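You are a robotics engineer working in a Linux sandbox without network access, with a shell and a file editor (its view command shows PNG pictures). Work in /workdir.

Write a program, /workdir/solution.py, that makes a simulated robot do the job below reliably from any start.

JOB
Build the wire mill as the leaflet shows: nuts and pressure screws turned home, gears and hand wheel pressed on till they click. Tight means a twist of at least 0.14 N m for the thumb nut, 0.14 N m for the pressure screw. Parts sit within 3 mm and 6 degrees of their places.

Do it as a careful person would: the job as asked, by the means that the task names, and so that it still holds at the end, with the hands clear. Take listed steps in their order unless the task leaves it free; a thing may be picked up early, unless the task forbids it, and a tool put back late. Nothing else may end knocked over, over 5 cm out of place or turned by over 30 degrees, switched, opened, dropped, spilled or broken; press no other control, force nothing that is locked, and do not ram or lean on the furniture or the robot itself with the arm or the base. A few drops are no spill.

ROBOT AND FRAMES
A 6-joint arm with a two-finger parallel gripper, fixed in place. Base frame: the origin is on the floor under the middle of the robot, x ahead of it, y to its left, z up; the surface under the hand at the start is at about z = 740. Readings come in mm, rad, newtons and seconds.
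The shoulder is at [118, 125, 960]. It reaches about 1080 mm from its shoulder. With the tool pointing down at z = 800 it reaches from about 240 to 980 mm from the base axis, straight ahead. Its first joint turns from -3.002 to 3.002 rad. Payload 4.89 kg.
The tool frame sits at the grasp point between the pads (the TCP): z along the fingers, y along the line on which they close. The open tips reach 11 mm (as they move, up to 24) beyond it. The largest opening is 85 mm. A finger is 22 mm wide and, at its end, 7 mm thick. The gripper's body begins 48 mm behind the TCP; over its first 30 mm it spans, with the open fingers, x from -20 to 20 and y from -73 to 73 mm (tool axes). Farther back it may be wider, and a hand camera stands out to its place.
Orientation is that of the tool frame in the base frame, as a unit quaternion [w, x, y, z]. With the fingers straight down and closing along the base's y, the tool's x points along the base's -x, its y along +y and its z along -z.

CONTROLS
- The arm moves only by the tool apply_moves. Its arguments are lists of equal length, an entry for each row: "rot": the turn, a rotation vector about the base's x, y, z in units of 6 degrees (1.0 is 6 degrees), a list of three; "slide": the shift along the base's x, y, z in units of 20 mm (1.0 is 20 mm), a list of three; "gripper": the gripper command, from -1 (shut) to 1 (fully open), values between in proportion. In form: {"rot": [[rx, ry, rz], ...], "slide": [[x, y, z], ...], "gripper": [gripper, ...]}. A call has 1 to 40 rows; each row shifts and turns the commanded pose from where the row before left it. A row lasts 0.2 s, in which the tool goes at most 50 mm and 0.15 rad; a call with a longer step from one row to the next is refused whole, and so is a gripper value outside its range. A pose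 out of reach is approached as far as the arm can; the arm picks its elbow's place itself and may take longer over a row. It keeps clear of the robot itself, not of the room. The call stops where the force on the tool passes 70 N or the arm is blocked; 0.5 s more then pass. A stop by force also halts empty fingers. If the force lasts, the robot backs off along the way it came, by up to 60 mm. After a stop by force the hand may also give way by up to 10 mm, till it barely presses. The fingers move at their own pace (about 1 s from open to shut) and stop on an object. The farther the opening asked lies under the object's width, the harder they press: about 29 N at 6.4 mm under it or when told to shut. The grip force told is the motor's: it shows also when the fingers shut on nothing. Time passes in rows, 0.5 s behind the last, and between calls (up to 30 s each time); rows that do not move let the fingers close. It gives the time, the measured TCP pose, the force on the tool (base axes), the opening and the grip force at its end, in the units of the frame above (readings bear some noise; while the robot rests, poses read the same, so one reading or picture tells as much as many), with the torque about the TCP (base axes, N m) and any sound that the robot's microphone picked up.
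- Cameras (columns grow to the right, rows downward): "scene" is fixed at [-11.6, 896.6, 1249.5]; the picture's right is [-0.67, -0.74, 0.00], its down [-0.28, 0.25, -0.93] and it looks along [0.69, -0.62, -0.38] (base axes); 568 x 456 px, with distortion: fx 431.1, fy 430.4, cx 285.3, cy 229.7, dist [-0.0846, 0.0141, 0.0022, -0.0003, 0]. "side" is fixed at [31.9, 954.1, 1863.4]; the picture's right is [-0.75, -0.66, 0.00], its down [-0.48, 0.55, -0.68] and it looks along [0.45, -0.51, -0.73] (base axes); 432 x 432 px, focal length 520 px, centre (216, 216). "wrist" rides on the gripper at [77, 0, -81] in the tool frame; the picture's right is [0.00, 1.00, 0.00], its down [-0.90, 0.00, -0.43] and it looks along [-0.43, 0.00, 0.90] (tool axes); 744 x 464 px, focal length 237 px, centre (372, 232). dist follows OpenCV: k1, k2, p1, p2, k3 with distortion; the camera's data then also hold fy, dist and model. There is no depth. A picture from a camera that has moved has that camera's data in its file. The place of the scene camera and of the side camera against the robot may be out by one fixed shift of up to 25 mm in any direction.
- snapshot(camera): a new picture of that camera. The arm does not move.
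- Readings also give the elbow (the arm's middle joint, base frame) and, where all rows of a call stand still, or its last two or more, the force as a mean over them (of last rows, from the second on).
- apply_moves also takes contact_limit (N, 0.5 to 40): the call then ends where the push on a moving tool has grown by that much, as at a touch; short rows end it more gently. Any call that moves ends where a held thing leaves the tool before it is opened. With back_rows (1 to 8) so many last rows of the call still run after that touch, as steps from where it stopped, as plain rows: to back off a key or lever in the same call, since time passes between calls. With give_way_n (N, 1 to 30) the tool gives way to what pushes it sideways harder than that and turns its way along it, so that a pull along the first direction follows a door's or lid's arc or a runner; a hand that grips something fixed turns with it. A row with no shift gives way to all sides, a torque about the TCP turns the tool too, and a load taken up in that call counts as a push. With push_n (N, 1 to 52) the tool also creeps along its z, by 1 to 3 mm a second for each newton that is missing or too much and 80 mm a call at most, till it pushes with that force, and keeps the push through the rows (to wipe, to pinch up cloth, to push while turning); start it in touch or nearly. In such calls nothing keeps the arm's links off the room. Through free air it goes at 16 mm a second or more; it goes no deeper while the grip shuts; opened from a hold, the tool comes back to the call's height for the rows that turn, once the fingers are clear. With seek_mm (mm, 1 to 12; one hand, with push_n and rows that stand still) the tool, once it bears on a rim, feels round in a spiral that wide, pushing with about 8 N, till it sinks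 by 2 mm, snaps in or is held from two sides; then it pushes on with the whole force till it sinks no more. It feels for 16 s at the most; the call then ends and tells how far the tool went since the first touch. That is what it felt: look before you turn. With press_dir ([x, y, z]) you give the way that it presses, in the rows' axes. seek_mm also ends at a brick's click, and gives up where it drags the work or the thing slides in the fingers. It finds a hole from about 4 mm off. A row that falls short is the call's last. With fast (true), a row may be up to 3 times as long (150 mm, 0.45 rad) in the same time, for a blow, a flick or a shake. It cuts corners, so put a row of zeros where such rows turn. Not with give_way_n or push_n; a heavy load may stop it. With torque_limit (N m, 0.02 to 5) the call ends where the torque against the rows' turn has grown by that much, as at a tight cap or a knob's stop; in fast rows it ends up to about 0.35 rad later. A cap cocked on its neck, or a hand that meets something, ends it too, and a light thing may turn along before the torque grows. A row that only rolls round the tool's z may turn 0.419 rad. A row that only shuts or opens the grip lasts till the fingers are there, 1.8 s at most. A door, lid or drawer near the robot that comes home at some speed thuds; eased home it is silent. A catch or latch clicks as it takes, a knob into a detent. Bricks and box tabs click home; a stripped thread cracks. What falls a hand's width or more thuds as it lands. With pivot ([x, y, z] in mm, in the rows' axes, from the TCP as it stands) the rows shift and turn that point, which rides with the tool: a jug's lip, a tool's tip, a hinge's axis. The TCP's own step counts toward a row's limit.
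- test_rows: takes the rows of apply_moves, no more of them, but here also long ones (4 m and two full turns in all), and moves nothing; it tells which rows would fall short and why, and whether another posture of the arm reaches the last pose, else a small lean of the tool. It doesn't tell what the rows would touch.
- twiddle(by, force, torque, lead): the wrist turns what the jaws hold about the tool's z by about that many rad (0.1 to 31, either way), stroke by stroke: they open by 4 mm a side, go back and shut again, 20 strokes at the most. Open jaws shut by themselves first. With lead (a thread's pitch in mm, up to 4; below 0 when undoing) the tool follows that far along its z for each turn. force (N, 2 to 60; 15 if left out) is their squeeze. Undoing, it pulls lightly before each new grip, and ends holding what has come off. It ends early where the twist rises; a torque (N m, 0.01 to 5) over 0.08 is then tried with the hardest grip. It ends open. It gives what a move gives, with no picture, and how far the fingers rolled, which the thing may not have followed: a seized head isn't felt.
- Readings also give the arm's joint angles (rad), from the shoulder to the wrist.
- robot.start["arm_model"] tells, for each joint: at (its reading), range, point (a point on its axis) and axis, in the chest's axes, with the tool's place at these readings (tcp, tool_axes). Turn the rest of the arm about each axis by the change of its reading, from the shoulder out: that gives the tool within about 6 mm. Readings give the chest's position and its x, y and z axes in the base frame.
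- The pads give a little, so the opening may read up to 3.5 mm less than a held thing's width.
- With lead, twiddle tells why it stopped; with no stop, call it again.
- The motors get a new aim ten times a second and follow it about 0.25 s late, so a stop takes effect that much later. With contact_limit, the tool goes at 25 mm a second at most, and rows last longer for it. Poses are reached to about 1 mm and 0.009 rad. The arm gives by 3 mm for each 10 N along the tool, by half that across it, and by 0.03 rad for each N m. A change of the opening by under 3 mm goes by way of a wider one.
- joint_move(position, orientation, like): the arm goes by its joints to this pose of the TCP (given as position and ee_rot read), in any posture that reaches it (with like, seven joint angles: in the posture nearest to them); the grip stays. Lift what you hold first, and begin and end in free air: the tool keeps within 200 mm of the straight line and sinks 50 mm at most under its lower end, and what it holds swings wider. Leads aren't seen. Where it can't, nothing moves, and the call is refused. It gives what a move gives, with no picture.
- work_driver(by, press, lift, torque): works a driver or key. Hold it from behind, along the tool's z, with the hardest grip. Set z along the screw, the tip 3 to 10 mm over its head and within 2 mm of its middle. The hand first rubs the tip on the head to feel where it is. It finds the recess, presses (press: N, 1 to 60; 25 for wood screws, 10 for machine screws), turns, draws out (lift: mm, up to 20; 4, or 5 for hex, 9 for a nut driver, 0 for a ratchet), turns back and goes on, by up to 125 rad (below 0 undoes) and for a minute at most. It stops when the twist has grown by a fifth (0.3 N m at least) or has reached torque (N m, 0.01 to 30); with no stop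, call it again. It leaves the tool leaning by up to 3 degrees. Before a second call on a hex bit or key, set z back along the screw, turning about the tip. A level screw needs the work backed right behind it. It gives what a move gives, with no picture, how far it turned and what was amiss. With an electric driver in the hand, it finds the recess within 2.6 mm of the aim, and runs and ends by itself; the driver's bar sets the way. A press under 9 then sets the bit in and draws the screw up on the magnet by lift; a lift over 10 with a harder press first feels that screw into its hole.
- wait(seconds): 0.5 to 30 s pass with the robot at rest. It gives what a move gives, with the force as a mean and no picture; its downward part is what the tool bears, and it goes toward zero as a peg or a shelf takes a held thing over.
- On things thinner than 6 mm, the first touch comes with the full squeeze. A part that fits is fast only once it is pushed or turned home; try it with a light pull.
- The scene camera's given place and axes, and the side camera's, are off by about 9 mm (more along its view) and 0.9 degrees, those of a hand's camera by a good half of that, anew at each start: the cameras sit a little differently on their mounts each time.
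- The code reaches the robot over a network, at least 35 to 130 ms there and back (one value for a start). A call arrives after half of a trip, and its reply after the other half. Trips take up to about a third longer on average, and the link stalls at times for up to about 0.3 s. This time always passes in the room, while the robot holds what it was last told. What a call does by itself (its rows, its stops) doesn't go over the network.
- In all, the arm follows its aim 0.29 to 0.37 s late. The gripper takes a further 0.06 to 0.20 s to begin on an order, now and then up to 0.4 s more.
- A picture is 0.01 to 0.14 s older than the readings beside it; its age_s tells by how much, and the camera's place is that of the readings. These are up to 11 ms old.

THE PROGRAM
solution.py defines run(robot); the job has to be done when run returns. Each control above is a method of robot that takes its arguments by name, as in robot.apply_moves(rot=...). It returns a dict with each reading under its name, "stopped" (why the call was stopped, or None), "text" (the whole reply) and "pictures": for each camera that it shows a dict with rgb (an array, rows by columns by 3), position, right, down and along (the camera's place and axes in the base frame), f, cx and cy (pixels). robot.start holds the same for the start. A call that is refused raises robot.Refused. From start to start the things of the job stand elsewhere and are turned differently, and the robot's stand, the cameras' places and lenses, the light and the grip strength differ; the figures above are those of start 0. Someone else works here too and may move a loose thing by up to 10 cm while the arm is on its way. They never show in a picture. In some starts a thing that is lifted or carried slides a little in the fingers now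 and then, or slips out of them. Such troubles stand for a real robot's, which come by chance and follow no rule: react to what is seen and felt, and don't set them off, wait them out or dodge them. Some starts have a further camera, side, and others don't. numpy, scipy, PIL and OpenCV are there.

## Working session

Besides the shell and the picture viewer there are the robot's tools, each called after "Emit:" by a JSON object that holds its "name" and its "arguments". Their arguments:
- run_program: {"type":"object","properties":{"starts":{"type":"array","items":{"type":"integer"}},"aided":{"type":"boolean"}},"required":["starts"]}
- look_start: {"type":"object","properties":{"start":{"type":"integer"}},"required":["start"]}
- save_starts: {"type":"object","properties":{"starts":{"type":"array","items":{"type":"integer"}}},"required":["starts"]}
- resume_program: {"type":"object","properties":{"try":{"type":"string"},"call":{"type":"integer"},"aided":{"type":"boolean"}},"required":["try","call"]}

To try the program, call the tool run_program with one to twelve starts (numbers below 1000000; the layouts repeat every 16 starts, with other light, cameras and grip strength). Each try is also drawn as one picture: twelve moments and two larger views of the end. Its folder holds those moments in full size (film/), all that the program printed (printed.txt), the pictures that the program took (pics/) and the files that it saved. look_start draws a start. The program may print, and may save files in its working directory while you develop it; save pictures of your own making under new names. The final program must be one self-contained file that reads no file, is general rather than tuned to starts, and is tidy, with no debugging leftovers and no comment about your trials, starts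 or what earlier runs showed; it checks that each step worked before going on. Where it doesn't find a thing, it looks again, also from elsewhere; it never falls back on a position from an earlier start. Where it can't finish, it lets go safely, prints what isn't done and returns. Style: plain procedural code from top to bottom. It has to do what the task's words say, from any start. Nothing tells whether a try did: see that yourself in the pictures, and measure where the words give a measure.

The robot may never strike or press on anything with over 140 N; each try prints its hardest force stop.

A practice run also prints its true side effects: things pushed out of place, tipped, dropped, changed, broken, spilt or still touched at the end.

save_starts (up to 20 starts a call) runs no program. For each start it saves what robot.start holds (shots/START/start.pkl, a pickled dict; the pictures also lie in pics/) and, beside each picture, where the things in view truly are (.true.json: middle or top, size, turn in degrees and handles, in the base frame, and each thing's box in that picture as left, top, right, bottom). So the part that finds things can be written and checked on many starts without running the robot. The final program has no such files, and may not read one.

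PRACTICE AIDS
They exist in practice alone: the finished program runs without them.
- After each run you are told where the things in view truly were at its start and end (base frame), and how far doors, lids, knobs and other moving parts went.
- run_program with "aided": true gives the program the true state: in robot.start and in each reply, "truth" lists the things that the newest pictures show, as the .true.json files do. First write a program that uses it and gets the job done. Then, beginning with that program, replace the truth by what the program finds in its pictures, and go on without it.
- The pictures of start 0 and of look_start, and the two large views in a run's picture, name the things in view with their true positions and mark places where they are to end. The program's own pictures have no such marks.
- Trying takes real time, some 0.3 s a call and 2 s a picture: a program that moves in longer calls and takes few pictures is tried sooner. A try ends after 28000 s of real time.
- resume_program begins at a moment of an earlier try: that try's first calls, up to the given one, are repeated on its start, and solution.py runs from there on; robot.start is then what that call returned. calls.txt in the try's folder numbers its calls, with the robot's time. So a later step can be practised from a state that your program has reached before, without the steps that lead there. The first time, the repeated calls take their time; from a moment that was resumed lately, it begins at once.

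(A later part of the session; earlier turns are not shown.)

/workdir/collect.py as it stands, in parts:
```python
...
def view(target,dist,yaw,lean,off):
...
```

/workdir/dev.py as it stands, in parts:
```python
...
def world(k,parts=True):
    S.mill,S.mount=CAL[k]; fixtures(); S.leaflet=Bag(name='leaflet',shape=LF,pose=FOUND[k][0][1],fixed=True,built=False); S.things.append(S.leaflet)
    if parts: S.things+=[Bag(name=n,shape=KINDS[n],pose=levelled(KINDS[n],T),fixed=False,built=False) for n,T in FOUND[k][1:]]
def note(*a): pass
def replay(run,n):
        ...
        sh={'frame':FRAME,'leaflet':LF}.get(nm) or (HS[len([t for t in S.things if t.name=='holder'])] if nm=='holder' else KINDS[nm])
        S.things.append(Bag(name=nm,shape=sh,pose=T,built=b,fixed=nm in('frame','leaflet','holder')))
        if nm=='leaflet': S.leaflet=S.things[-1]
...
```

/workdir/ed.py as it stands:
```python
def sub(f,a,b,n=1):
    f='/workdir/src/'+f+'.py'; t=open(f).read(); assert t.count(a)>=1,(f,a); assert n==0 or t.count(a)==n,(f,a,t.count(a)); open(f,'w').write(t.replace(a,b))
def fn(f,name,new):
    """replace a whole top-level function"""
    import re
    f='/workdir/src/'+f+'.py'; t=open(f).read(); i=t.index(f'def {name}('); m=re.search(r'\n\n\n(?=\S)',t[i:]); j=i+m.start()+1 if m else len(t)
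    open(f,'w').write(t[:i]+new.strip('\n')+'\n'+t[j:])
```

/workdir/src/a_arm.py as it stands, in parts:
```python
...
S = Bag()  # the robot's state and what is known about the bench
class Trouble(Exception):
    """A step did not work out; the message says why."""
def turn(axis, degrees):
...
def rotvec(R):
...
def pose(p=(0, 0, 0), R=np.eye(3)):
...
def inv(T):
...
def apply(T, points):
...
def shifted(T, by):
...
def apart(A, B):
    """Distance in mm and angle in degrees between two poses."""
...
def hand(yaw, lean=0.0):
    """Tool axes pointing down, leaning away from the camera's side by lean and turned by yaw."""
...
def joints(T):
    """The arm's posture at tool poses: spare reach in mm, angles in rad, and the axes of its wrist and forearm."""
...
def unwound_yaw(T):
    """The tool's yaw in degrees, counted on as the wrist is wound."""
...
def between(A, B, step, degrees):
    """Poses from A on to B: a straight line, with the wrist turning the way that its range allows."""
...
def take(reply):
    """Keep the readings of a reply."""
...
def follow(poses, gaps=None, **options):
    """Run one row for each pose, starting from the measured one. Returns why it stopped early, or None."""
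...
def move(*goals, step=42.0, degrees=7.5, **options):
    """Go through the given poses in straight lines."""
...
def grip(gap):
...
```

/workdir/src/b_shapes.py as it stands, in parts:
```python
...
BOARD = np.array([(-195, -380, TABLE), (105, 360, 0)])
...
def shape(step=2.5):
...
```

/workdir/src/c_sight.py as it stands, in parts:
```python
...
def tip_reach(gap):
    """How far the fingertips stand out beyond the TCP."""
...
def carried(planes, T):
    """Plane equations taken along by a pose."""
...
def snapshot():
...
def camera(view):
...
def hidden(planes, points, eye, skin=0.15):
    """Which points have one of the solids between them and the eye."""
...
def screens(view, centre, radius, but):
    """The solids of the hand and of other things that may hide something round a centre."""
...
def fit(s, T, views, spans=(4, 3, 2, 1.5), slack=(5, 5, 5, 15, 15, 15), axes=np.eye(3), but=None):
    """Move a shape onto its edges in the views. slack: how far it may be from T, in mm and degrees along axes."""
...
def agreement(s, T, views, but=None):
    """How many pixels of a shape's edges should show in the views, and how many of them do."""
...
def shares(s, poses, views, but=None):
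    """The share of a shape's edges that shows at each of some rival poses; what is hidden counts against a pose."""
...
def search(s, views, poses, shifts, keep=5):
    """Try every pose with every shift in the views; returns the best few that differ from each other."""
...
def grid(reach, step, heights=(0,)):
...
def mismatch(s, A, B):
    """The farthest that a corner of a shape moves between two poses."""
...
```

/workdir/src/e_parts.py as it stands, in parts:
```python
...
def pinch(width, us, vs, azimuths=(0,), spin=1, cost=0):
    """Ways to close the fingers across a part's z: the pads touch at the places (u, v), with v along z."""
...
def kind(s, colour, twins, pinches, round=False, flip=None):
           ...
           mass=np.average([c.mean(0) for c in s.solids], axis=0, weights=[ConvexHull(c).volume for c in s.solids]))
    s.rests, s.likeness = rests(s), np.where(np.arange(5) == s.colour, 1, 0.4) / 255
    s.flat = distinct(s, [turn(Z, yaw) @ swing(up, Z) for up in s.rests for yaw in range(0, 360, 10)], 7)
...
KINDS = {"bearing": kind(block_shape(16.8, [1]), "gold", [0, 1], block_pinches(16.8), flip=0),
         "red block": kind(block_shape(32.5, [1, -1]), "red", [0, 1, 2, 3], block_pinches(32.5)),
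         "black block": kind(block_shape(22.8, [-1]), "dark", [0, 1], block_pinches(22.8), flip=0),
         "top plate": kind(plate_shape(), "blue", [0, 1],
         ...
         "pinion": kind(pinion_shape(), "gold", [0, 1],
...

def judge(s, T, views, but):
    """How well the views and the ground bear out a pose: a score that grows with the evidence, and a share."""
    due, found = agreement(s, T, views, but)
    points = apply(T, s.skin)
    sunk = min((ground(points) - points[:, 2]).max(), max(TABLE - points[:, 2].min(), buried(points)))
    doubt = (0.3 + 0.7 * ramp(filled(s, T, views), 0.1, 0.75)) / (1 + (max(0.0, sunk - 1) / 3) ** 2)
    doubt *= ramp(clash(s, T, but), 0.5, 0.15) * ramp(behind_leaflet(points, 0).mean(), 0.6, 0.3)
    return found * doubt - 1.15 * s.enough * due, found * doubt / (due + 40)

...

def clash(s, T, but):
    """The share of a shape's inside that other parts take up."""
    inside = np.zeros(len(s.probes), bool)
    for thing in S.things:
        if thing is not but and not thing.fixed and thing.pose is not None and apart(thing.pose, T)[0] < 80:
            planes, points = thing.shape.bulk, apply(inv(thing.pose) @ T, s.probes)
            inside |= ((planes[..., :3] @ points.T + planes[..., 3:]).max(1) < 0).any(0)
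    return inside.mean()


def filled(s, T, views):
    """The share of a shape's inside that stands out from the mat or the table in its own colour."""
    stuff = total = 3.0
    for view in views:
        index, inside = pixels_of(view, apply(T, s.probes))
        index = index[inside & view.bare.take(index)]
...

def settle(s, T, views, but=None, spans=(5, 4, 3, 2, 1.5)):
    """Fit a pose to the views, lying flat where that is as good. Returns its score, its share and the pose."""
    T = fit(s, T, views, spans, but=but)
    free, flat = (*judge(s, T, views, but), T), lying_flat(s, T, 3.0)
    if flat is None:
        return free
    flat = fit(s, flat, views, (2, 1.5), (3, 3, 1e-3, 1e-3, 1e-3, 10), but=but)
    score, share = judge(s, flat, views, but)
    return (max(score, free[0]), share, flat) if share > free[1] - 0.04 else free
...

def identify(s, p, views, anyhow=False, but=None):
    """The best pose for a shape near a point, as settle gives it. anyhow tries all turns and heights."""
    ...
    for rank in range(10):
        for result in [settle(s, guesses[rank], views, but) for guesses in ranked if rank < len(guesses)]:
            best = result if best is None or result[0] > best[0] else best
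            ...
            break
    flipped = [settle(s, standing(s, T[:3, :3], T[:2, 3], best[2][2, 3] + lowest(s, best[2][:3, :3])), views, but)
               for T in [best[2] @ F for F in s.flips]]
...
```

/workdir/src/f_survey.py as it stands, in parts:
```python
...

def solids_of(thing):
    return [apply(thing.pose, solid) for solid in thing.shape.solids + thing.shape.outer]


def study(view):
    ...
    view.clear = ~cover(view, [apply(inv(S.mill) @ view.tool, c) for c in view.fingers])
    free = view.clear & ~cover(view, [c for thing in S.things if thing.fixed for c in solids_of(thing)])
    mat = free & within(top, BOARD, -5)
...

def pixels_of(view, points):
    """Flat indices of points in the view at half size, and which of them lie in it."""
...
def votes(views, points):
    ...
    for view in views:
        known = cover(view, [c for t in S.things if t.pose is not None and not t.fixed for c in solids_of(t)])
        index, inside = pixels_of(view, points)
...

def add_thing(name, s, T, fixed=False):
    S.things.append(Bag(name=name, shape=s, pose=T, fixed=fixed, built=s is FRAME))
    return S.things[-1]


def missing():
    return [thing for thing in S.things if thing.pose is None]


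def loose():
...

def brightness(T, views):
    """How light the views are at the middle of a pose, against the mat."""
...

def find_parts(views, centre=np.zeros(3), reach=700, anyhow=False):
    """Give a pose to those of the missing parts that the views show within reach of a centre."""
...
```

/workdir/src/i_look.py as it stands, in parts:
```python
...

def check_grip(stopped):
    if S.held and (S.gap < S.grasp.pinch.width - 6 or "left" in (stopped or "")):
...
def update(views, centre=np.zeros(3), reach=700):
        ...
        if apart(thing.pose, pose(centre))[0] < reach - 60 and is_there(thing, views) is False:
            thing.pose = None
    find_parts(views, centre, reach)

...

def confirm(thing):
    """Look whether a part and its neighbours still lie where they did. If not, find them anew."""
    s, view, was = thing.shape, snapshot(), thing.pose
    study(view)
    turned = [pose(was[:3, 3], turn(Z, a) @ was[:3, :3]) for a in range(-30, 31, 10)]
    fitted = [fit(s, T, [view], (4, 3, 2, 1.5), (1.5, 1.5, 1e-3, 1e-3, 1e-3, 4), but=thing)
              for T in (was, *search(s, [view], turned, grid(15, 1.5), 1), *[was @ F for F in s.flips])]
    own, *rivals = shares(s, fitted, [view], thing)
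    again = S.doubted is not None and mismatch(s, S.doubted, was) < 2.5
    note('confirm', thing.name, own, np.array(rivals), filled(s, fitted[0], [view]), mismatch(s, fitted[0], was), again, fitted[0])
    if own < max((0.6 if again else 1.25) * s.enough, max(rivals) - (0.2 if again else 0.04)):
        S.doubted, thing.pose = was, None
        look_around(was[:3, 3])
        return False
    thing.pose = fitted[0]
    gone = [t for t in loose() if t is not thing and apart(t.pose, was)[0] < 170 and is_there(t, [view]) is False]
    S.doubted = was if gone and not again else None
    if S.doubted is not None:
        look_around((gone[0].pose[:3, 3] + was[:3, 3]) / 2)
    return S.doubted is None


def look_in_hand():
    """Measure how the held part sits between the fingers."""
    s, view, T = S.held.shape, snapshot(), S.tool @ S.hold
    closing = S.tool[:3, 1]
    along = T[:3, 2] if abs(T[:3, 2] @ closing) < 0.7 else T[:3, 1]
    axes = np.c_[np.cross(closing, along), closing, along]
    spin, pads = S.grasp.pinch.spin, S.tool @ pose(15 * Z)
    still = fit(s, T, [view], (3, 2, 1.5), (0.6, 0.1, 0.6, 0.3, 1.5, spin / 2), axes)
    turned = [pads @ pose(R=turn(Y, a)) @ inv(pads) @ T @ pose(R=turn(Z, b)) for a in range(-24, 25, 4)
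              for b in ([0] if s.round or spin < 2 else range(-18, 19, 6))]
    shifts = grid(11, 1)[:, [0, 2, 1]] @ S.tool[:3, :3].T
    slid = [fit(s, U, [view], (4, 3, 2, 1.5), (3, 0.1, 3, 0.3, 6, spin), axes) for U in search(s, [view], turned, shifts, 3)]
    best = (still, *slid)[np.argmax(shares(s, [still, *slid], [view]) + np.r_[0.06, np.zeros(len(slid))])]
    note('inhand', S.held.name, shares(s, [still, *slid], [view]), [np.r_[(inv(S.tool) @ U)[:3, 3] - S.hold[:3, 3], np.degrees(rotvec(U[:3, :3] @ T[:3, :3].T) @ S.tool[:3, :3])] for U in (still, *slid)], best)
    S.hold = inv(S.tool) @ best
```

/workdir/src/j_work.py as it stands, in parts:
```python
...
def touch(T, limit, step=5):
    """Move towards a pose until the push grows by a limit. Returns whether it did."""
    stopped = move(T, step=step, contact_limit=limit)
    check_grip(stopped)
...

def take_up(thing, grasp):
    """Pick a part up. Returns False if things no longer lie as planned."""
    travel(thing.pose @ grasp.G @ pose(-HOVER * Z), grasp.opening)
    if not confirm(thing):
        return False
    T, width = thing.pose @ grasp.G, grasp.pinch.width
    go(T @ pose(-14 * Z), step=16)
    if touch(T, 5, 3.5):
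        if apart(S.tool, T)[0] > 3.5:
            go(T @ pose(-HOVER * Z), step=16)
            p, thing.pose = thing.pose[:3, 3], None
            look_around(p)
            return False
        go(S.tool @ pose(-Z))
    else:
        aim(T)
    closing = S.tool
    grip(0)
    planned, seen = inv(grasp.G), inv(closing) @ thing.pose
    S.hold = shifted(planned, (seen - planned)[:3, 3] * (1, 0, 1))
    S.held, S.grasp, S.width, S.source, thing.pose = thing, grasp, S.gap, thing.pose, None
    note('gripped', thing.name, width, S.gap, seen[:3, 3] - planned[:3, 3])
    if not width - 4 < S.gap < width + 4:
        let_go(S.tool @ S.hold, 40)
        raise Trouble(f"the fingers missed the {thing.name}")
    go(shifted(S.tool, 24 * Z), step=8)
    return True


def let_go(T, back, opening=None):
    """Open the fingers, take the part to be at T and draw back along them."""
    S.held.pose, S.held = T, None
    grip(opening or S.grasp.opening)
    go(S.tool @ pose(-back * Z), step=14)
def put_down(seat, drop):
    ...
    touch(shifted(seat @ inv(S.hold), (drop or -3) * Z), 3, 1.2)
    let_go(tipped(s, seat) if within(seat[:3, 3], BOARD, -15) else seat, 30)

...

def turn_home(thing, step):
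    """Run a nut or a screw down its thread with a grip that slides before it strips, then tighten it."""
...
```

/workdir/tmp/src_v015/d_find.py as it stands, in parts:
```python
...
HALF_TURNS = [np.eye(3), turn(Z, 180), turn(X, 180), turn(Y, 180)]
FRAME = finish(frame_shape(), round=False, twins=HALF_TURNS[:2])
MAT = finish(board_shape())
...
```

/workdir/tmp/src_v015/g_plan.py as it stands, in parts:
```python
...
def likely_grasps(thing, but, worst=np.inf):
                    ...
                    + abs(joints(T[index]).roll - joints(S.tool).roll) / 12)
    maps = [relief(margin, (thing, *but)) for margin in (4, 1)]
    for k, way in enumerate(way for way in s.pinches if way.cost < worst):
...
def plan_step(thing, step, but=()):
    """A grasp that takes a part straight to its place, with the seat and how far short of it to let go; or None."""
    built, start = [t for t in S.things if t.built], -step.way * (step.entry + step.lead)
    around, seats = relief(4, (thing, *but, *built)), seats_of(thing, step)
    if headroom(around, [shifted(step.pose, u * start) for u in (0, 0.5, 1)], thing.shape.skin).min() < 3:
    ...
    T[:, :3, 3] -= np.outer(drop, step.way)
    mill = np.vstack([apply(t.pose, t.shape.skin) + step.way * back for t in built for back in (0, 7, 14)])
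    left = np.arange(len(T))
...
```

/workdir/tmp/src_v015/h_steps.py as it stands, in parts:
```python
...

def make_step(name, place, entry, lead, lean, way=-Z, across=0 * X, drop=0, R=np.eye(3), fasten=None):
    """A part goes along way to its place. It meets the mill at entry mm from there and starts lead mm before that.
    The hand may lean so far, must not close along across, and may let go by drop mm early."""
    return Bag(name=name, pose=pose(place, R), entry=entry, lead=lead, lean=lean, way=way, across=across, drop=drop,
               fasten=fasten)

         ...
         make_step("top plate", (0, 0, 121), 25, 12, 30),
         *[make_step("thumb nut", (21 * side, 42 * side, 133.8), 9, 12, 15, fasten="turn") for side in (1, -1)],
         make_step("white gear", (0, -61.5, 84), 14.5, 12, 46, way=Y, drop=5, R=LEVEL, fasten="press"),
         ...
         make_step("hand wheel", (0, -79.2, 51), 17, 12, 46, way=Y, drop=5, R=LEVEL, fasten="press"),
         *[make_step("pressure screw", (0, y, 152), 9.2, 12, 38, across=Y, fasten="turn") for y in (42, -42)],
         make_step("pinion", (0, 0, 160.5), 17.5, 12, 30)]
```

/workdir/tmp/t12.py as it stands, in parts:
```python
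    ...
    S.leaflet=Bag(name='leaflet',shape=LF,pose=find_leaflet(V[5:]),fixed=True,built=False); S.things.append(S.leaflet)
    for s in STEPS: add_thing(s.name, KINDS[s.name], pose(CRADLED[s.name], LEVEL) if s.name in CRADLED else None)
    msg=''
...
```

View /workdir/tmp/m.png

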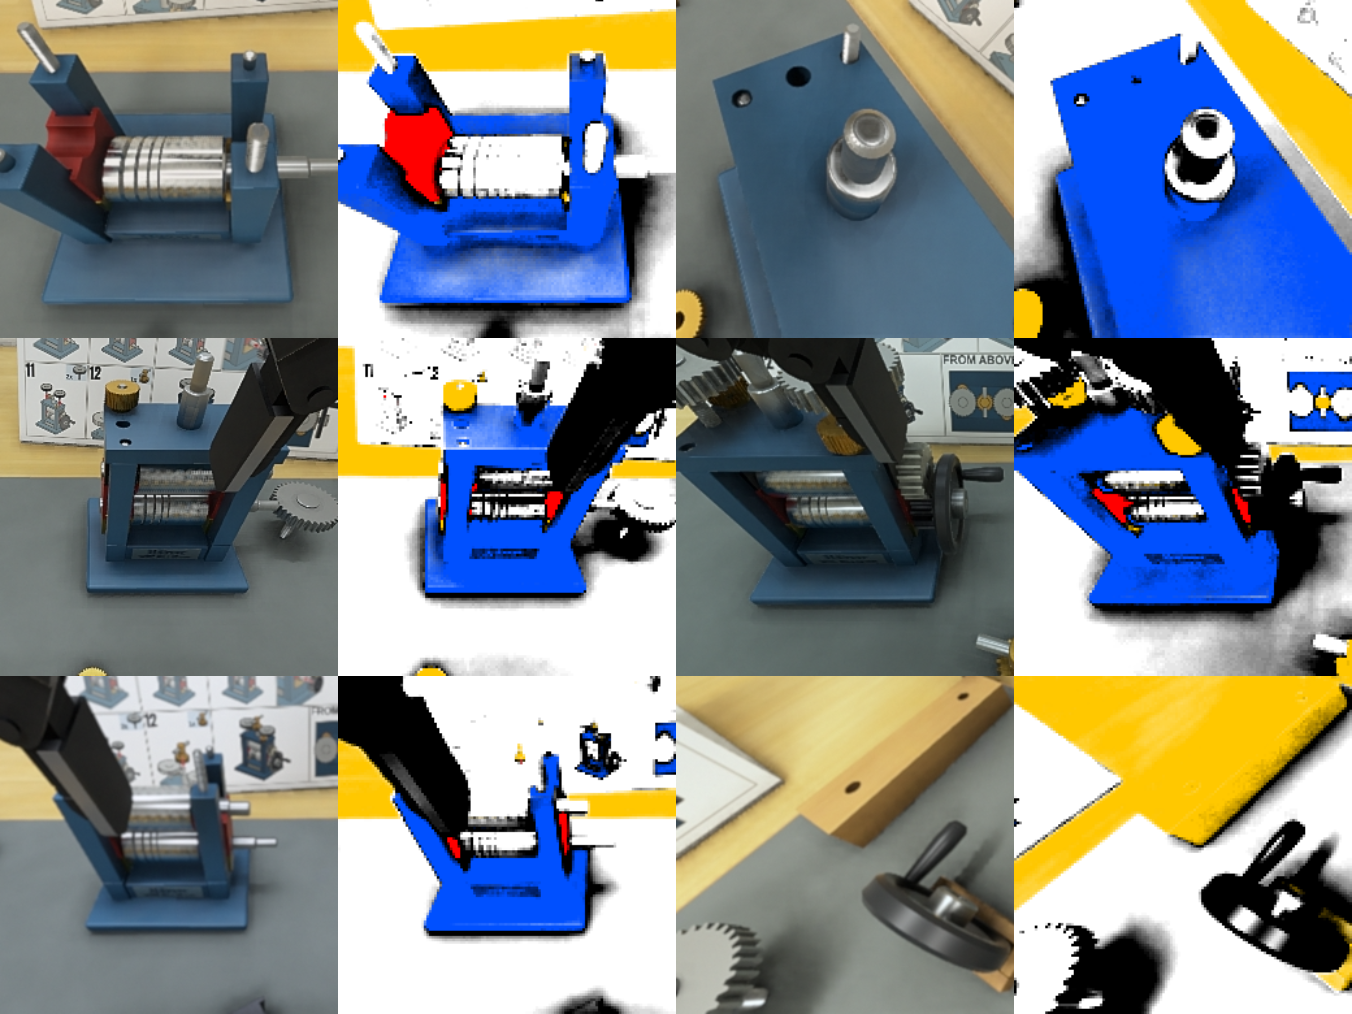

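```bash
cd /workdir && grep -v '^ *cpu' runs/015_start9/log.txt | sed -n '/STEP 14/,/STEP 15/p' | grep -v ' there ' | cut -c1-150 | awk 'NR<14 || /twiddle|stroke 1[5-9]/'; python - <<'EOF'
import glob,re,numpy as np
# grip force while holding, and where insertions end
F=[];E={}
for d in sorted(glob.glob('/workdir/runs/015_start*')):
    L=open(d+'/log.txt').read().split('\n'); R={l.split()[0]:l for l in open(d+'/replies.txt')}
    st=None;g=None
    for l in L:
        w=l.split()
        if len(w)<4: continue
        if w[3]=='STEP': st=' '.join(w[5:])
        if w[3]=='gripped': g=int(w[1][1:])
        if w[3] in('deep','entered','sought') and g:
            for n in range(g,int(w[1][1:])+1):
                if f'#{n}' in R:
                    m=re.search(r'gap (\S+) (\S+)',R[f'#{n}']); F.append((float(m.group(2)),d[-7:],n))
            g=int(w[1][1:])+1
            E.setdefault((st,w[3]),[]).append((w[4][0]+w[5]) if w[3]!='sought' else w[4])
print(sorted(F)[:6],len(F))
for k,v in E.items():
    if k[0] in('pressure screw','thumb nut','pinion','top plate','hand wheel') or k[1]=='sought': print(k,' '.join(v))
EOF
```

```text
 796.5 #420 p66 STEP 14 pressure screw
 796.5 #420 p66 plan pressure screw True 50 68 0.97 0.00 0.00 0.00 <[-90.0,-130.0,40.2] z[-0.0,0.0,1.0] x[1.0,-0.0,0.0]>
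 804.4 #422 p67 confirm pressure screw 0.34 [0.35] 0.99 2.19 False <[-91.8,-128.7,40.2] z[-0.0,0.0,1.0] x[1.0,-0.0,0.0]>
      err [55.3,275.7,12.4] tilt 0
 810.9 #426 p67 gripped pressure screw 50 50.70 [-0.1,0.0,-0.19]
 815.3 #429 p68 inhand pressure screw [0.44,0.31,0.28,0.23] [[0.27,0.15,-0.29,0.01,-0.2,-0.09] [-4.5,-0.0,4.8,0.0,-4.1,0.7] [-5.7,-0.0,5.8,-1.1,-12.5,
      err [147.5,445.5,144.3] tilt 0
 822.3 #435 p68 entered True 9.49 [0.21,-0.07,0.8]
 827.8 #436 p68 sought 3.49 [0.4,-0.3,5.1]
 829.0 #437 p68 entered True 3.49 [0.57,-0.0,-0.3]
 830.0 #438 p68 deep False 3.49 0.00 [-0.9,1.2,5.6]
 843.1 #444 p68 stroke 0 51.00 8.00 [-1.1,2.4,0.2] [0.01 -0.05 0.02] -59.95 None
 848.1 #446 p68 stroke 1 50.40 5.60 [-4.0,2.2,0.8] [0.01 0.03 0.05] -59.95 None
 924.1 #476 p68 stroke 15 50.60 6.00 [2.7,3.4,0.5] [0.01 -0.05 0.05] -59.95 None
 929.9 #478 p68 stroke 16 50.50 7.80 [2.9,1.3,0.6] [0.07 -0.04 0.02] -59.70 None
 935.9 #481 p68 stroke 17 50.60 8.30 [1.3,-1.6,0.4] [-0.05 -0.01 -0.13] -49.21 stopped in row 7: the torque grew by the amount asked; the commanded po
 951.6 #484 p68 twiddle 0.22 55.67 the twist at the wrist rose to the torque asked for
[(21.5, 'start13', 497), (21.8, 'start13', 432), (22.1, 'start13', 494), (22.2, 'start13', 97), (22.2, 'start13', 103), (22.2, 'start13', 115)] 1709
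('bearing', 'sought') 0.34 0.64 0.40 0.62
('black block', 'sought') 5.29
('top plate', 'entered') F18.99 F19.72 F18.81 F17.73 F19.23 T20.26 T22.86 F18.38 F19.55 F20.11 F19.98 F17.88
('top plate', 'deep') F0.43 F0.12 F0.61 F0.63 F0.22 F0.70 F0.69 F0.75 F-0.09 F0.19 F0.59
('thumb nut', 'entered') T1.85 F2.99 T7.65 F3.13 F2.61 F3.84 F3.32 F2.91 T7.41 F3.38 F3.11 F4.27 F3.60 F2.49 F2.87 F3.26 F1.87 F2.01 F3.47 F1.61 T6.85 T6.06 T8.42 T8.57
('thumb nut', 'deep') F1.75 T0.49 F-0.26 F0.01 T-0.06 F-0.28 F0.41 T0.88 F0.13 F-0.12 T-0.30 F0.09 T0.17 T0.36 T-0.03 F-0.09 T-0.43 T0.21
('hand wheel', 'entered') F10.79 F10.47 T16.18 T16.16 F10.70 F9.88 F12.12 F10.88 T14.89 F10.36 T15.22
('hand wheel', 'deep') F0.79 F0.67 F0.00 F0.58 F0.42 F0.78 F0.67
('pressure screw', 'entered') T4.07 T3.68 T4.00 T3.59 T3.58 T3.84 T9.14 T3.64 T3.88 T4.02 T4.38 T9.55 T4.00 T3.57 T4.04 T8.94 T4.13 T4.13 T3.35 T4.02 T3.65 T3.16 T4.08 T3.33 T3.95 T9.49 T3.49 T3.95
('pressure screw', 'deep') F4.07 F3.68 F4.00 T3.59 F3.58 F3.84 F3.64 F3.88 F3.92 F4.28 F3.90 F3.57 F4.04 T4.13 T4.14 F3.35 F4.02 F3.65 F3.16 F4.08 F3.33 F3.95 F3.49 F3.95
('pinion', 'entered') T14.85 F12.32 F10.91 F10.77 T16.63 F11.60 T13.77 F11.86 F13.68
('pinion', 'sought') 1.03 -1.34 -2.93
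('thumb nut', 'sought') -0.96 -0.99 -2.75 -2.81 -1.99 -0.94
('white gear', 'sought') 1.39 1.31
('pressure screw', 'sought') 3.58 3.64 2.25 4.13 4.13 3.86 3.49
('pinion', 'deep') F1.12 F0.71 F0.57 F2.51 F0.68 F0.88 T6.78
('hand wheel', 'sought') -0.72 0.53 -0.11 -0.26
('top plate', 'sought') -0.06
('black gear', 'sought') 2.37
('red block', 'sought') 0.31
```

```bash
cd /workdir && cat > tmp/e1.py <<'EOF'
from ed import *
# ---- finding
sub('e_parts','''    s.rests, s.likeness =''','''    s.doubted = []
    s.rests, s.likeness =''')
fn('e_parts','clash','''
def clash(s, T, but):
    """The share of a shape's inside that the mill and other parts take up."""
    inside = np.zeros(len(s.probes), bool)
    for thing in loose() + built():
        if thing is not but and apart(thing.pose, T)[0] < s.radius + thing.shape.radius:
            planes, points = thing.shape.bulk, apply(inv(thing.pose) @ T, s.probes)
            inside |= ((planes[..., :3] @ points.T + planes[..., 3:]).max(1) < 0).any(0)
    return inside.mean()


def doubts(s, T):
    """How often a closer look has not borne out a pose."""
    return sum(mismatch(s, other, T) < 3 for other in s.doubted)
''')
sub('e_parts','''    return found * doubt - 1.15''','''    doubt *= 0.7 ** max(0, doubts(s, T) - 1)
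    return found * doubt - 1.15''')
sub('f_survey','''def solids_of(thing):
    return [apply(thing.pose, solid) for solid in thing.shape.solids + thing.shape.outer]
''','''def solids_of(things):
    return [apply(thing.pose, solid) for thing in things for solid in thing.shape.solids + thing.shape.outer]
''')
sub('f_survey','[c for thing in S.things if thing.fixed for c in solids_of(thing)]','solids_of(t for t in S.things if t.fixed or t.built)')
sub('f_survey','[c for t in S.things if t.pose is not None and not t.fixed for c in solids_of(t)]','solids_of(loose())')
sub('f_survey','''def pixels_of(''','''def study_mill(view, colour):
    """Take the mill as a background too, against which one colour stands out."""
    mill = view.clear & cover(view, solids_of(built()))
    view.bare = (view.bare | mill) & ~cover(view, solids_of(t for t in built() if t.shape.colour == colour))
    view.stuff[mill] = view.colours[mill] * (np.arange(5) == colour)


def pixels_of(''')
sub('d_find','round=False, twins=HALF_TURNS[:2])','round=False, twins=HALF_TURNS[:2], colour=2)')
fn('f_survey','add_thing','''
def add_thing(name, s, T, fixed=False):
    S.things.append(Bag(name=name, shape=s, pose=T, last=None, sure=np.inf, fixed=fixed, built=s is FRAME))
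    return S.things[-1]


def forget(thing):
    thing.last, thing.pose, thing.built = thing.pose, None, False
''')
fn('f_survey','brightness','''
def built():
    return [thing for thing in S.things if thing.built]


def unsure():
    """For each name, a part that is missing or else the one that has been seen least clearly."""
    for thing in missing():
        thing.sure = 0
    return {t.name: t for t in sorted(loose() + missing(), key=lambda t: -t.sure) if t.sure < 1.6}.values()


def recognise(thing, p, views, anyhow):
    """The best pose for a part near a point, as settle gives it; where the part was last is tried too."""
    s, views = thing.shape, best_views(views, p, 4)
    if not views:
        return -np.inf, 0, None
    results = [identify(s, p, views, anyhow)]
    if thing.last is not None and np.linalg.norm(thing.last[:3, 3] - p) < s.radius + 15:
        results.append(settle(s, thing.last, views))
    return max(results, key=lambda result: result[0])
''')
fn('f_survey','find_parts','''
def find_parts(views, centre=np.zeros(3), reach=700, anyhow=False, heights=(8, 20, 40)):
    """Give a pose to those of the missing parts that the views show within reach of a centre."""
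    xs, ys = np.arange(-240, 260, 4.0), np.arange(-560, 520, 4.0)
    floor = np.stack(np.broadcast_arrays(xs[:, None], ys, 0), axis=-1)
    floor[..., 2] = ground(floor)
    points = floor + np.multiply.outer(heights, Z)[:, None, None]
    region = (np.linalg.norm(floor - centre * (1, 1, 0), axis=2) < reach) & ~behind_leaflet(floor, 6)
    tally, stale, allowed = np.zeros((*points.shape[:3], 5), np.float32), region, region
    for _ in range(len(missing()) + 8):
        tally[:, stale] = votes(views, points[:, stale].reshape(-1, 3)).reshape(len(heights), -1, 5)
        wanted = np.isin(range(5), [thing.shape.colour for thing in unsure()])
        smooth = np.array([cv2.GaussianBlur(level, (0, 0), 1.3) for level in tally]) * wanted * allowed[..., None]
        level, i, j, colour = np.unravel_index(smooth.argmax(), smooth.shape)
        if smooth.max() < 0.25:
            return
        results = []
        for thing in [thing for thing in unsure() if thing.shape.colour == colour]:
            p = points[level, i, j]
            for _ in range(4):
                weight = tally[..., colour] ** 4 * (np.linalg.norm(points - p, axis=-1) < thing.shape.radius + 2)
                p = np.tensordot(weight, points, 3) / weight.sum()
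            results.append((*recognise(thing, p, views, anyhow), thing))
        _, share, T, thing = max(results, key=lambda result: result[0])
        gone = np.linalg.norm(floor - floor[i, j], axis=2)
        note('find', thing.name, share, thing.sure, smooth.max(), T)
        if share / thing.shape.enough > max(1, thing.sure + 0.2):
            thing.pose, thing.sure = levelled(thing.shape, T), share / thing.shape.enough
            for other in loose():
                if other.shape.radius < thing.shape.radius and clash(other.shape, other.pose, other) > 0.3:
                    other.pose, allowed = None, region
        else:
            allowed = allowed & (gone > 22)
        stale = region & (gone < 130)
''')
sub('e_parts','def identify(s, p, views, anyhow=False, but=None):','def identify(s, p, views, anyhow):')
sub('e_parts','settle(s, guesses[rank], views, but)','settle(s, guesses[rank], views)')
sub('e_parts','lowest(s, best[2][:3, :3])), views, but)','lowest(s, best[2][:3, :3])), views)')
sub('e_parts','def settle(s, T, views, but=None, spans=(5, 4, 3, 2, 1.5)):','def settle(s, T, views):')
sub('e_parts','T = fit(s, T, views, spans, but=but)\n    free, flat = (*judge(s, T, views, but), T)','T = fit(s, T, views, (5, 4, 3, 2, 1.5))\n    free, flat = (*judge(s, T, views), T)')
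sub('e_parts','1e-3, 10), but=but)\n    score, share = judge(s, flat, views, but)','1e-3, 10))\n    score, share = judge(s, flat, views)')
sub('e_parts','def judge(s, T, views, but):','def judge(s, T, views):')
sub('e_parts','due, found = agreement(s, T, views, but)\n    points','due, found = agreement(s, T, views)\n    points')
sub('e_parts','ramp(clash(s, T, but), 0.5','ramp(clash(s, T), 0.5')
sub('e_parts','def clash(s, T, but):','def clash(s, T, but=None):')
sub('g_plan','''    built, start = [t for t in S.things if t.built], -step.way * (step.entry + step.lead)
    around, seats = relief(4, (thing, *but, *built)), seats_of(thing, step)''','''    start = -step.way * (step.entry + step.lead)
    around, seats = relief(4, (thing, *but, *built())), seats_of(thing, step)''')
sub('g_plan','for t in built for','for t in built() for')
sub('g_plan','''    maps = [relief(margin, (thing, *but))''','''    for F in S.failed:
        cost += 4 * ((np.linalg.norm(T[:, :3, 3] - F[:3, 3], axis=1) < 20) & (T[:, :3, 2] @ F[:3, 2] > 0.96)
                     & (abs(T[:, :3, 1] @ F[:3, 1]) > 0.9))
    maps = [relief(margin, (thing, *but))''')
EOF
PYTHONPATH=. python tmp/e1.py && sed -i 's/^S.heard=.*/S.heard=""; S.held=None; S.failed=[]; S.back_wall,S.side_wall=420,-700/' dev.py && sed -i 's/Bag(name=n,shape=KINDS\[n\],/Bag(last=None,sure=9,name=n,shape=KINDS[n],/; s/Bag(name=nm,shape=sh,/Bag(last=None,sure=9,name=nm,shape=sh,/' dev.py
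(python tmp/t12.py a 0 1 2 3 4 5 6 7 > tmp/o1.txt 2>&1 &  python tmp/t12.py b 8 9 10 11 12 13 14 15 > tmp/o2.txt 2>&1; wait); cat tmp/o1.txt tmp/o2.txt
```

```text
0 37s 0.55 0.61 0.58 0.55 0.72  missing [] 
1 27s 0.52 0.62 0.60 0.58 0.73  missing [] 
2 29s 0.57 0.63 0.57 0.55 0.73  missing [] 
3 38s 0.57 0.64 0.62 0.54 0.75  missing [] 
4 29s 0.59 0.66 0.62 0.55 0.74  missing [] 
5 31s 0.65 0.69 0.62 0.58 0.77  missing [] 
6 29s 0.61 0.70 0.59 0.60 0.75  missing [] 
7 35s 0.63 0.70 0.62 0.59 0.75  missing [] 
8 32s 0.49 0.56 0.53 0.53 0.68  missing [] 
9 37s 0.70 0.76 0.61 0.57 0.74  missing [] 
10 42s 0.58 0.69 0.62 0.58 0.73  missing [] 
11 35s 0.51 0.59 0.56 0.52 0.70  missing [] 
12 28s 0.59 0.64 0.59 0.58 0.79  missing [] 
13 37s 0.41 0.47 0.52 0.54 0.64  missing [] 
14 32s 0.55 0.63 0.63 0.56 0.73  missing [] 
15 31s 0.56 0.68 0.60 0.55 0.73  missing [] 
```

```bash
cd /workdir && cat > tmp/e1.py <<'EOF'
from ed import *
fn('a_arm','move','''
def rows_to(goals, step=42.0, degrees=7.5):
    """Poses for the rows that lead through the goals in straight lines."""
    return [T for A, B in zip([S.tool, *goals], goals) for T in between(A, B, step, degrees)]
''')
fn('i_look','check_grip','''
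def is_gripped():
    return S.gap > S.grasp.pinch.width - 6 and S.reply["grip_force"] > 8


def check_grip(stopped):
    if S.held and (not is_gripped() or "left" in (stopped or "")):
        raise Trouble(f"the {S.held.name} slipped out of the fingers")
''')
fn('i_look','go','''
def go(*goals, step=42.0, degrees=7.5):
    """Move through free air. If something is in the way, back off the way that the hand came."""
    path = [S.tool, *rows_to(goals, step, degrees)]
    stopped = follow(path[1:])
    check_grip(stopped)
    if stopped or apart(S.tool, goals[-1])[0] > 12:
        reached = np.argmin([sum(apart(S.tool, T)) for T in path])
        follow(rows_to(path[max(0, reached - 1)::-1][:2]))
        raise Trouble(f"the arm did not get through: {stopped or 'out of reach'}")
''')
sub('i_look','''            thing.pose = None
    find_parts(views, centre, reach)''','''            forget(thing)
    find_parts(views, centre, reach)''')
fn('i_look','hunt','''
def look_at_mill():
    sides = [(230, 150, 0, 15), (200, 80, 30, 3), (200, 0, 40), (200, -80, 30, 3), (230, -150, 0, 15)]
    views = [look(70 * Z, *side) for side in sides[::-1 if unwound_yaw(S.tool) < 0 else 1]]
    for view in views:
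        study(view)
    return views


def hunt(name):
    """The loose parts of a name, after looking ever more widely for those that are missing."""
    def lost():
        return [thing for thing in missing() if thing.name == name]

    for thing in lost():
        if thing.pose is None and thing.last is not None:
            look_around(thing.last[:3, 3])
    if lost():
        update(sweep())
    if lost():
        views = look_at_mill()
        for view in views:
            study_mill(view, KINDS[name].colour)
        find_parts(views, reach=100, anyhow=True, heights=range(14, 180, 11))
    for p in product((-120, 70), (-300, -100, 100, 300)):
        if lost():
            find_parts(look_around(p), np.array([*p, 0]), 200, anyhow=True)
    things = [thing for thing in loose() if thing.name == name]
    if not things:
        raise Trouble(f"no {name} is to be seen")
    return things
''')
fn('i_look','confirm','''
def confirm(thing):
    """Look whether a part and its neighbours still lie where they did. If not, find them anew."""
    s, view, was = thing.shape, snapshot(), thing.pose
    study(view)
    turned = [pose(was[:3, 3], turn(Z, a) @ was[:3, :3]) for a in range(-30, 31, 10)]
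    fitted = [fit(s, T, [view], (4, 3, 2, 1.5), (1.5, 1.5, 1e-3, 1e-3, 1e-3, 4), but=thing)
              for T in (was, *search(s, [view], turned, grid(15, 1.5), 1), *[was @ F for F in s.flips])]
    own, *rivals = shares(s, fitted, [view], thing)
    again = doubts(s, was) > 0
    note('confirm', thing.name, own, np.array(rivals), filled(s, fitted[0], [view]), mismatch(s, fitted[0], was), again, fitted[0])
    if (own + 0.1 * filled(s, fitted[0], [view]) < (0.9 if again else 1.35) * s.enough
            or own < max(rivals) - (0.2 if again else 0.04)):
        s.doubted.append(was)
        forget(thing)
        look_around(was[:3, 3])
        return False
    thing.pose, thing.sure = fitted[0], np.inf
    gone = [t for t in loose() if t is not thing and apart(t.pose, was)[0] < 170 and is_there(t, [view]) is False]
    if gone and not again:
        s.doubted.append(thing.pose)
        look_around((gone[0].pose[:3, 3] + was[:3, 3]) / 2)
        return False
    return True
''')
fn('i_look','look_in_hand','''
def look_in_hand():
    """Measure how the held part sits between the fingers. If it has slid, then most likely downwards."""
    s, view, T = S.held.shape, snapshot(), S.tool @ S.hold
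    closing = S.tool[:3, 1]
    along = T[:3, 2] if abs(T[:3, 2] @ closing) < 0.7 else T[:3, 1]
    axes = np.c_[np.cross(closing, along), closing, along]
    spin, pads = S.grasp.pinch.spin, S.tool @ pose(15 * Z)
    still = fit(s, T, [view], (3, 2, 1.5), (0.6, 0.1, 0.6, 0.3, 1.5, spin / 2), axes)
    turned = [pads @ pose(R=turn(Y, a)) @ inv(pads) @ T @ pose(R=turn(Z, b)) for a in range(-24, 25, 4)
              for b in ([0] if s.round or spin < 2 else range(-18, 19, 6))]
    shifts = grid(11, 1)[:, [0, 2, 1]] @ S.tool[:3, :3].T
    guesses = search(s, [view], turned, shifts, 3) + search(s, [view], [T], np.outer(range(2, 12), -Z), 1)
    slid = [fit(s, U, [view], (4, 3, 2, 1.5), (3, 0.1, 3, 0.3, 6, spin), axes) for U in guesses]
    odd = [min(0.2, 0.05 + 0.04 * np.hypot(*(U - T)[:2, 3])) for U in slid]
    best = (still, *slid)[np.argmax(shares(s, [still, *slid], [view]) - [0, *odd])]
    note('inhand', S.held.name, shares(s, [still, *slid], [view]), np.r_[(best - T)[:3, 3], np.degrees(rotvec(best[:3, :3] @ T[:3, :3].T))], best is still, best)
    S.hold = inv(S.tool) @ best


def is_seated(thing, step, views):
    """Whether the views show a part in its place, or on its shaft or thread. If so, note how far in it is."""
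    s, views = thing.shape, best_views(views, step.pose[:3, 3], 3, thing) or views
    guesses = [thing.pose]
    if step.fasten and len(views) > 1:
        guesses += search(s, views, [step.pose], np.outer(np.arange(-step.entry, step.sink + 1), step.way), 1)
    fitted = [fit(s, T, views, (3, 2, 1.5), (1, 1, 1, 1, 1, 2), but=thing) for T in guesses]
    share, T = max(zip(shares(s, fitted, views, thing), fitted), key=lambda result: result[0])
    hits = []
    for view in views:
        points, eye = apply(T, s.skin[::1 + len(s.skin) // 300]), camera(view)[:3, 3]
        index, inside = pixels_of(view, points)
        inside &= ~hidden(np.vstack([screens(view, T[:3, 3], s.radius, thing), carried(s.planes, T)]), points, eye, 0.6)
        hits += list(view.colours.reshape(-1, 5)[index[inside], s.colour] / 255)
    off = (T - step.pose)[:3, 3]
    depth = off @ step.way * bool(step.fasten)
    note('seated', step.name, len(views), share, np.mean(hits + [0.4]), len(hits), off, apart(T, thing.pose)[1])
    if share < 0.8 * s.enough or np.mean(hits + [0.4]) < 0.3 or np.linalg.norm(off - depth * step.way) > 3:
        return False
    thing.pose = pose(step.pose[:3, 3] + depth * step.way, thing.pose[:3, :3])
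    return True
''')
sub('h_steps','''def make_step(name, place, entry, lead, lean, way=-Z, across=0 * X, drop=0, R=np.eye(3), fasten=None):
    """A part goes along way to its place. It meets the mill at entry mm from there and starts lead mm before that.
    The hand may lean so far, must not close along across, and may let go by drop mm early."""
    return Bag(name=name, pose=pose(place, R), entry=entry, lead=lead, lean=lean, way=way, across=across, drop=drop,
               fasten=fasten)''','''def make_step(name, place, entry, lead, lean, way=-Z, across=0 * X, drop=0, R=np.eye(3), fasten=None, sink=0):
    """A part goes along way to its place. It meets the mill at entry mm from there and starts lead mm before that.
    The hand may lean so far, must not close along across, and may let go by drop mm early.
    A thread takes the part on by sink mm."""
    return Bag(name=name, pose=pose(place, R), entry=entry, lead=lead, lean=lean, way=way, across=across, drop=drop,
               fasten=fasten, sink=sink, part=None)''')
sub('h_steps','''*[make_step("thumb nut", (21 * side, 42 * side, 133.8), 9, 12, 15, fasten="turn") for side in (1, -1)],''','''*[make_step("thumb nut", (y / 2, y, 133.8), 9, 12, 15, fasten="turn", sink=6) for y in (42, -42)],''')
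sub('h_steps','''(0, y, 152), 9.2, 12, 38, across=Y, fasten="turn") for y in (42, -42)],''','''(0, y, 155.6), 5.8, 12, 38, across=Y, fasten="turn", sink=8.1)
           for y in (42, -42)],''')
sub('j_work','stopped = move(T, step=step, contact_limit=limit)','stopped = follow(rows_to([T], step), contact_limit=limit)')
fn('j_work','take_up','''
def take_up(thing, grasp):
    """Pick a part up. Returns False if things no longer lie as planned."""
    S.failed.append(thing.pose @ grasp.G)
    travel(thing.pose @ grasp.G @ pose(-HOVER * Z), grasp.opening)
    if not confirm(thing):
        S.failed.pop()
        return False
    T, width = thing.pose @ grasp.G, grasp.pinch.width
    go(T @ pose(-14 * Z), step=16)
    if not touch(T, 5, 3.5):
        aim(T)
    elif apart(S.tool, T)[0] < 3.5:
        go(S.tool @ pose(-Z))
    else:
        note('bumped', apart(S.tool, T)[0], S.force)
        go(T @ pose(-HOVER * Z), step=16)
        forget(thing)
        look_around(thing.last[:3, 3])
        return False
    planned, seen = inv(grasp.G), inv(S.tool) @ thing.pose
    grip(0)
    S.hold = shifted(planned, (seen - planned)[:3, 3] * (1, 0, 1))
    S.held, S.grasp = thing, grasp
    forget(thing)
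    note('gripped', thing.name, width, S.gap, seen[:3, 3] - planned[:3, 3])
    if abs(S.gap - width) > 4:
        let_go(thing.last, 40)
        raise Trouble(f"the fingers missed the {thing.name}")
    S.failed.pop()
    go(shifted(S.tool, 24 * Z), step=8)
    return True
''')
sub('j_work','let_go(tipped(s, seat) if within(seat[:3, 3], BOARD, -15) else seat, 30)','let_go(seat if seat is S.held.last else tipped(s, seat), 30)')
fn('j_work','turn_home','''
def turn_home(step):
    """Run a nut or a screw down its thread with a grip that slides before it strips, then tighten it."""
    nut = step.name == "thumb nut"
    width, tips = (21.7, 123.5) if nut else (50.7, 138.5)
    place = np.r_[step.pose[:2, 3], tips + tip_reach(width)]
    free = unwound_yaw(S.tool) + np.degrees(joints(S.tool).roll)
    middle, half = (free, 140) if nut else (90 if free > 0 else -90, 60)
    half = min(half, 165 - abs(middle - free))
    start, turns = pose(place, hand(middle + half)), 0
    S.asked = width + 9
    go(shifted(S.tool, max(0, place[2] + 25 - S.tool[2, 3]) * Z), shifted(start, 25 * Z))
    touch(start, 6)
    for stroke in range(int(1800 / half)):
        aim(start, 1.6 if stroke else 0.7)
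        stopped = roll_to(middle - half, width - 117 / width, torque_limit=0.1)
        turns += (middle + half - unwound_yaw(S.tool)) / 360
        note('stroke', stroke, turns, S.gap, S.reply["grip_force"], S.force, S.reply["ft_torque"], unwound_yaw(S.tool) - middle, stopped)
        if S.gap < width - 3.5 and S.reply["grip_force"] < 3:
            break
        roll_to(middle + half, width + 9)
        if stopped:
            aim(start)
            for torque in (0.22, 0.175):
                stopped = take(S.robot.twiddle(by=0.9, torque=torque))
                note('twiddle', torque, unwound_yaw(S.tool) - middle, stopped)
                S.asked = width + 9
                if "rose" in (stopped or ""):
                    go(shifted(S.tool, 45 * Z), step=14)
                    return
            roll_to(middle + half, width + 9)
    grip(width + 9)
    go(shifted(S.tool, 45 * Z), step=14)
    raise Trouble(f"the {step.name} does not get tight")
''')
EOF
PYTHONPATH=. python tmp/e1.py; grep -h ' stroke ' runs/015_start*/log.txt | awk '{print ($6>40?"screw":"nut"), $6, $7}' | python -c "
import sys,numpy as np
R={}
for l in sys.stdin:
    a,b,c=l.split(); R.setdefault(a,[]).append((float(b),float(c)))
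for k,v in R.items(): print(k,len(v),np.percentile(v,[0,1,10,50,90,100],axis=0).T)"; grep -h 'gripped \(thumb\|pressure\)' runs/015_start*/log.txt | awk '{print $5,$7,$8}' | sort | uniq -c | tr '\n' ';'
```

```text
nut 192 [[20.5   20.5   20.9   21.3   21.7   21.9  ]
 [ 9.1   10.091 11.4   17.4   23.7   30.3  ]]
screw 396 [[49.9   50.195 50.35  50.7   51.    51.4  ]
 [ 2.2    3.285  4.5    6.4    8.4   12.   ]]
      2 pressure 50 50.60;      6 pressure 50 50.70;      9 pressure 50 50.80;      7 pressure 50 50.90;      5 pressure 50 51.00;      1 thumb 22 20.60;      2 thumb 22 20.80;      2 thumb 22 20.90;      1 thumb 22 21.00;      1 thumb 22 21.20;      2 thumb 22 21.30;      1 thumb 22 21.40;      6 thumb 22 21.50;      5 thumb 22 21.60;      6 thumb 22 21.70;      2 thumb 22 21.80;      1 thumb 22 21.90;
```

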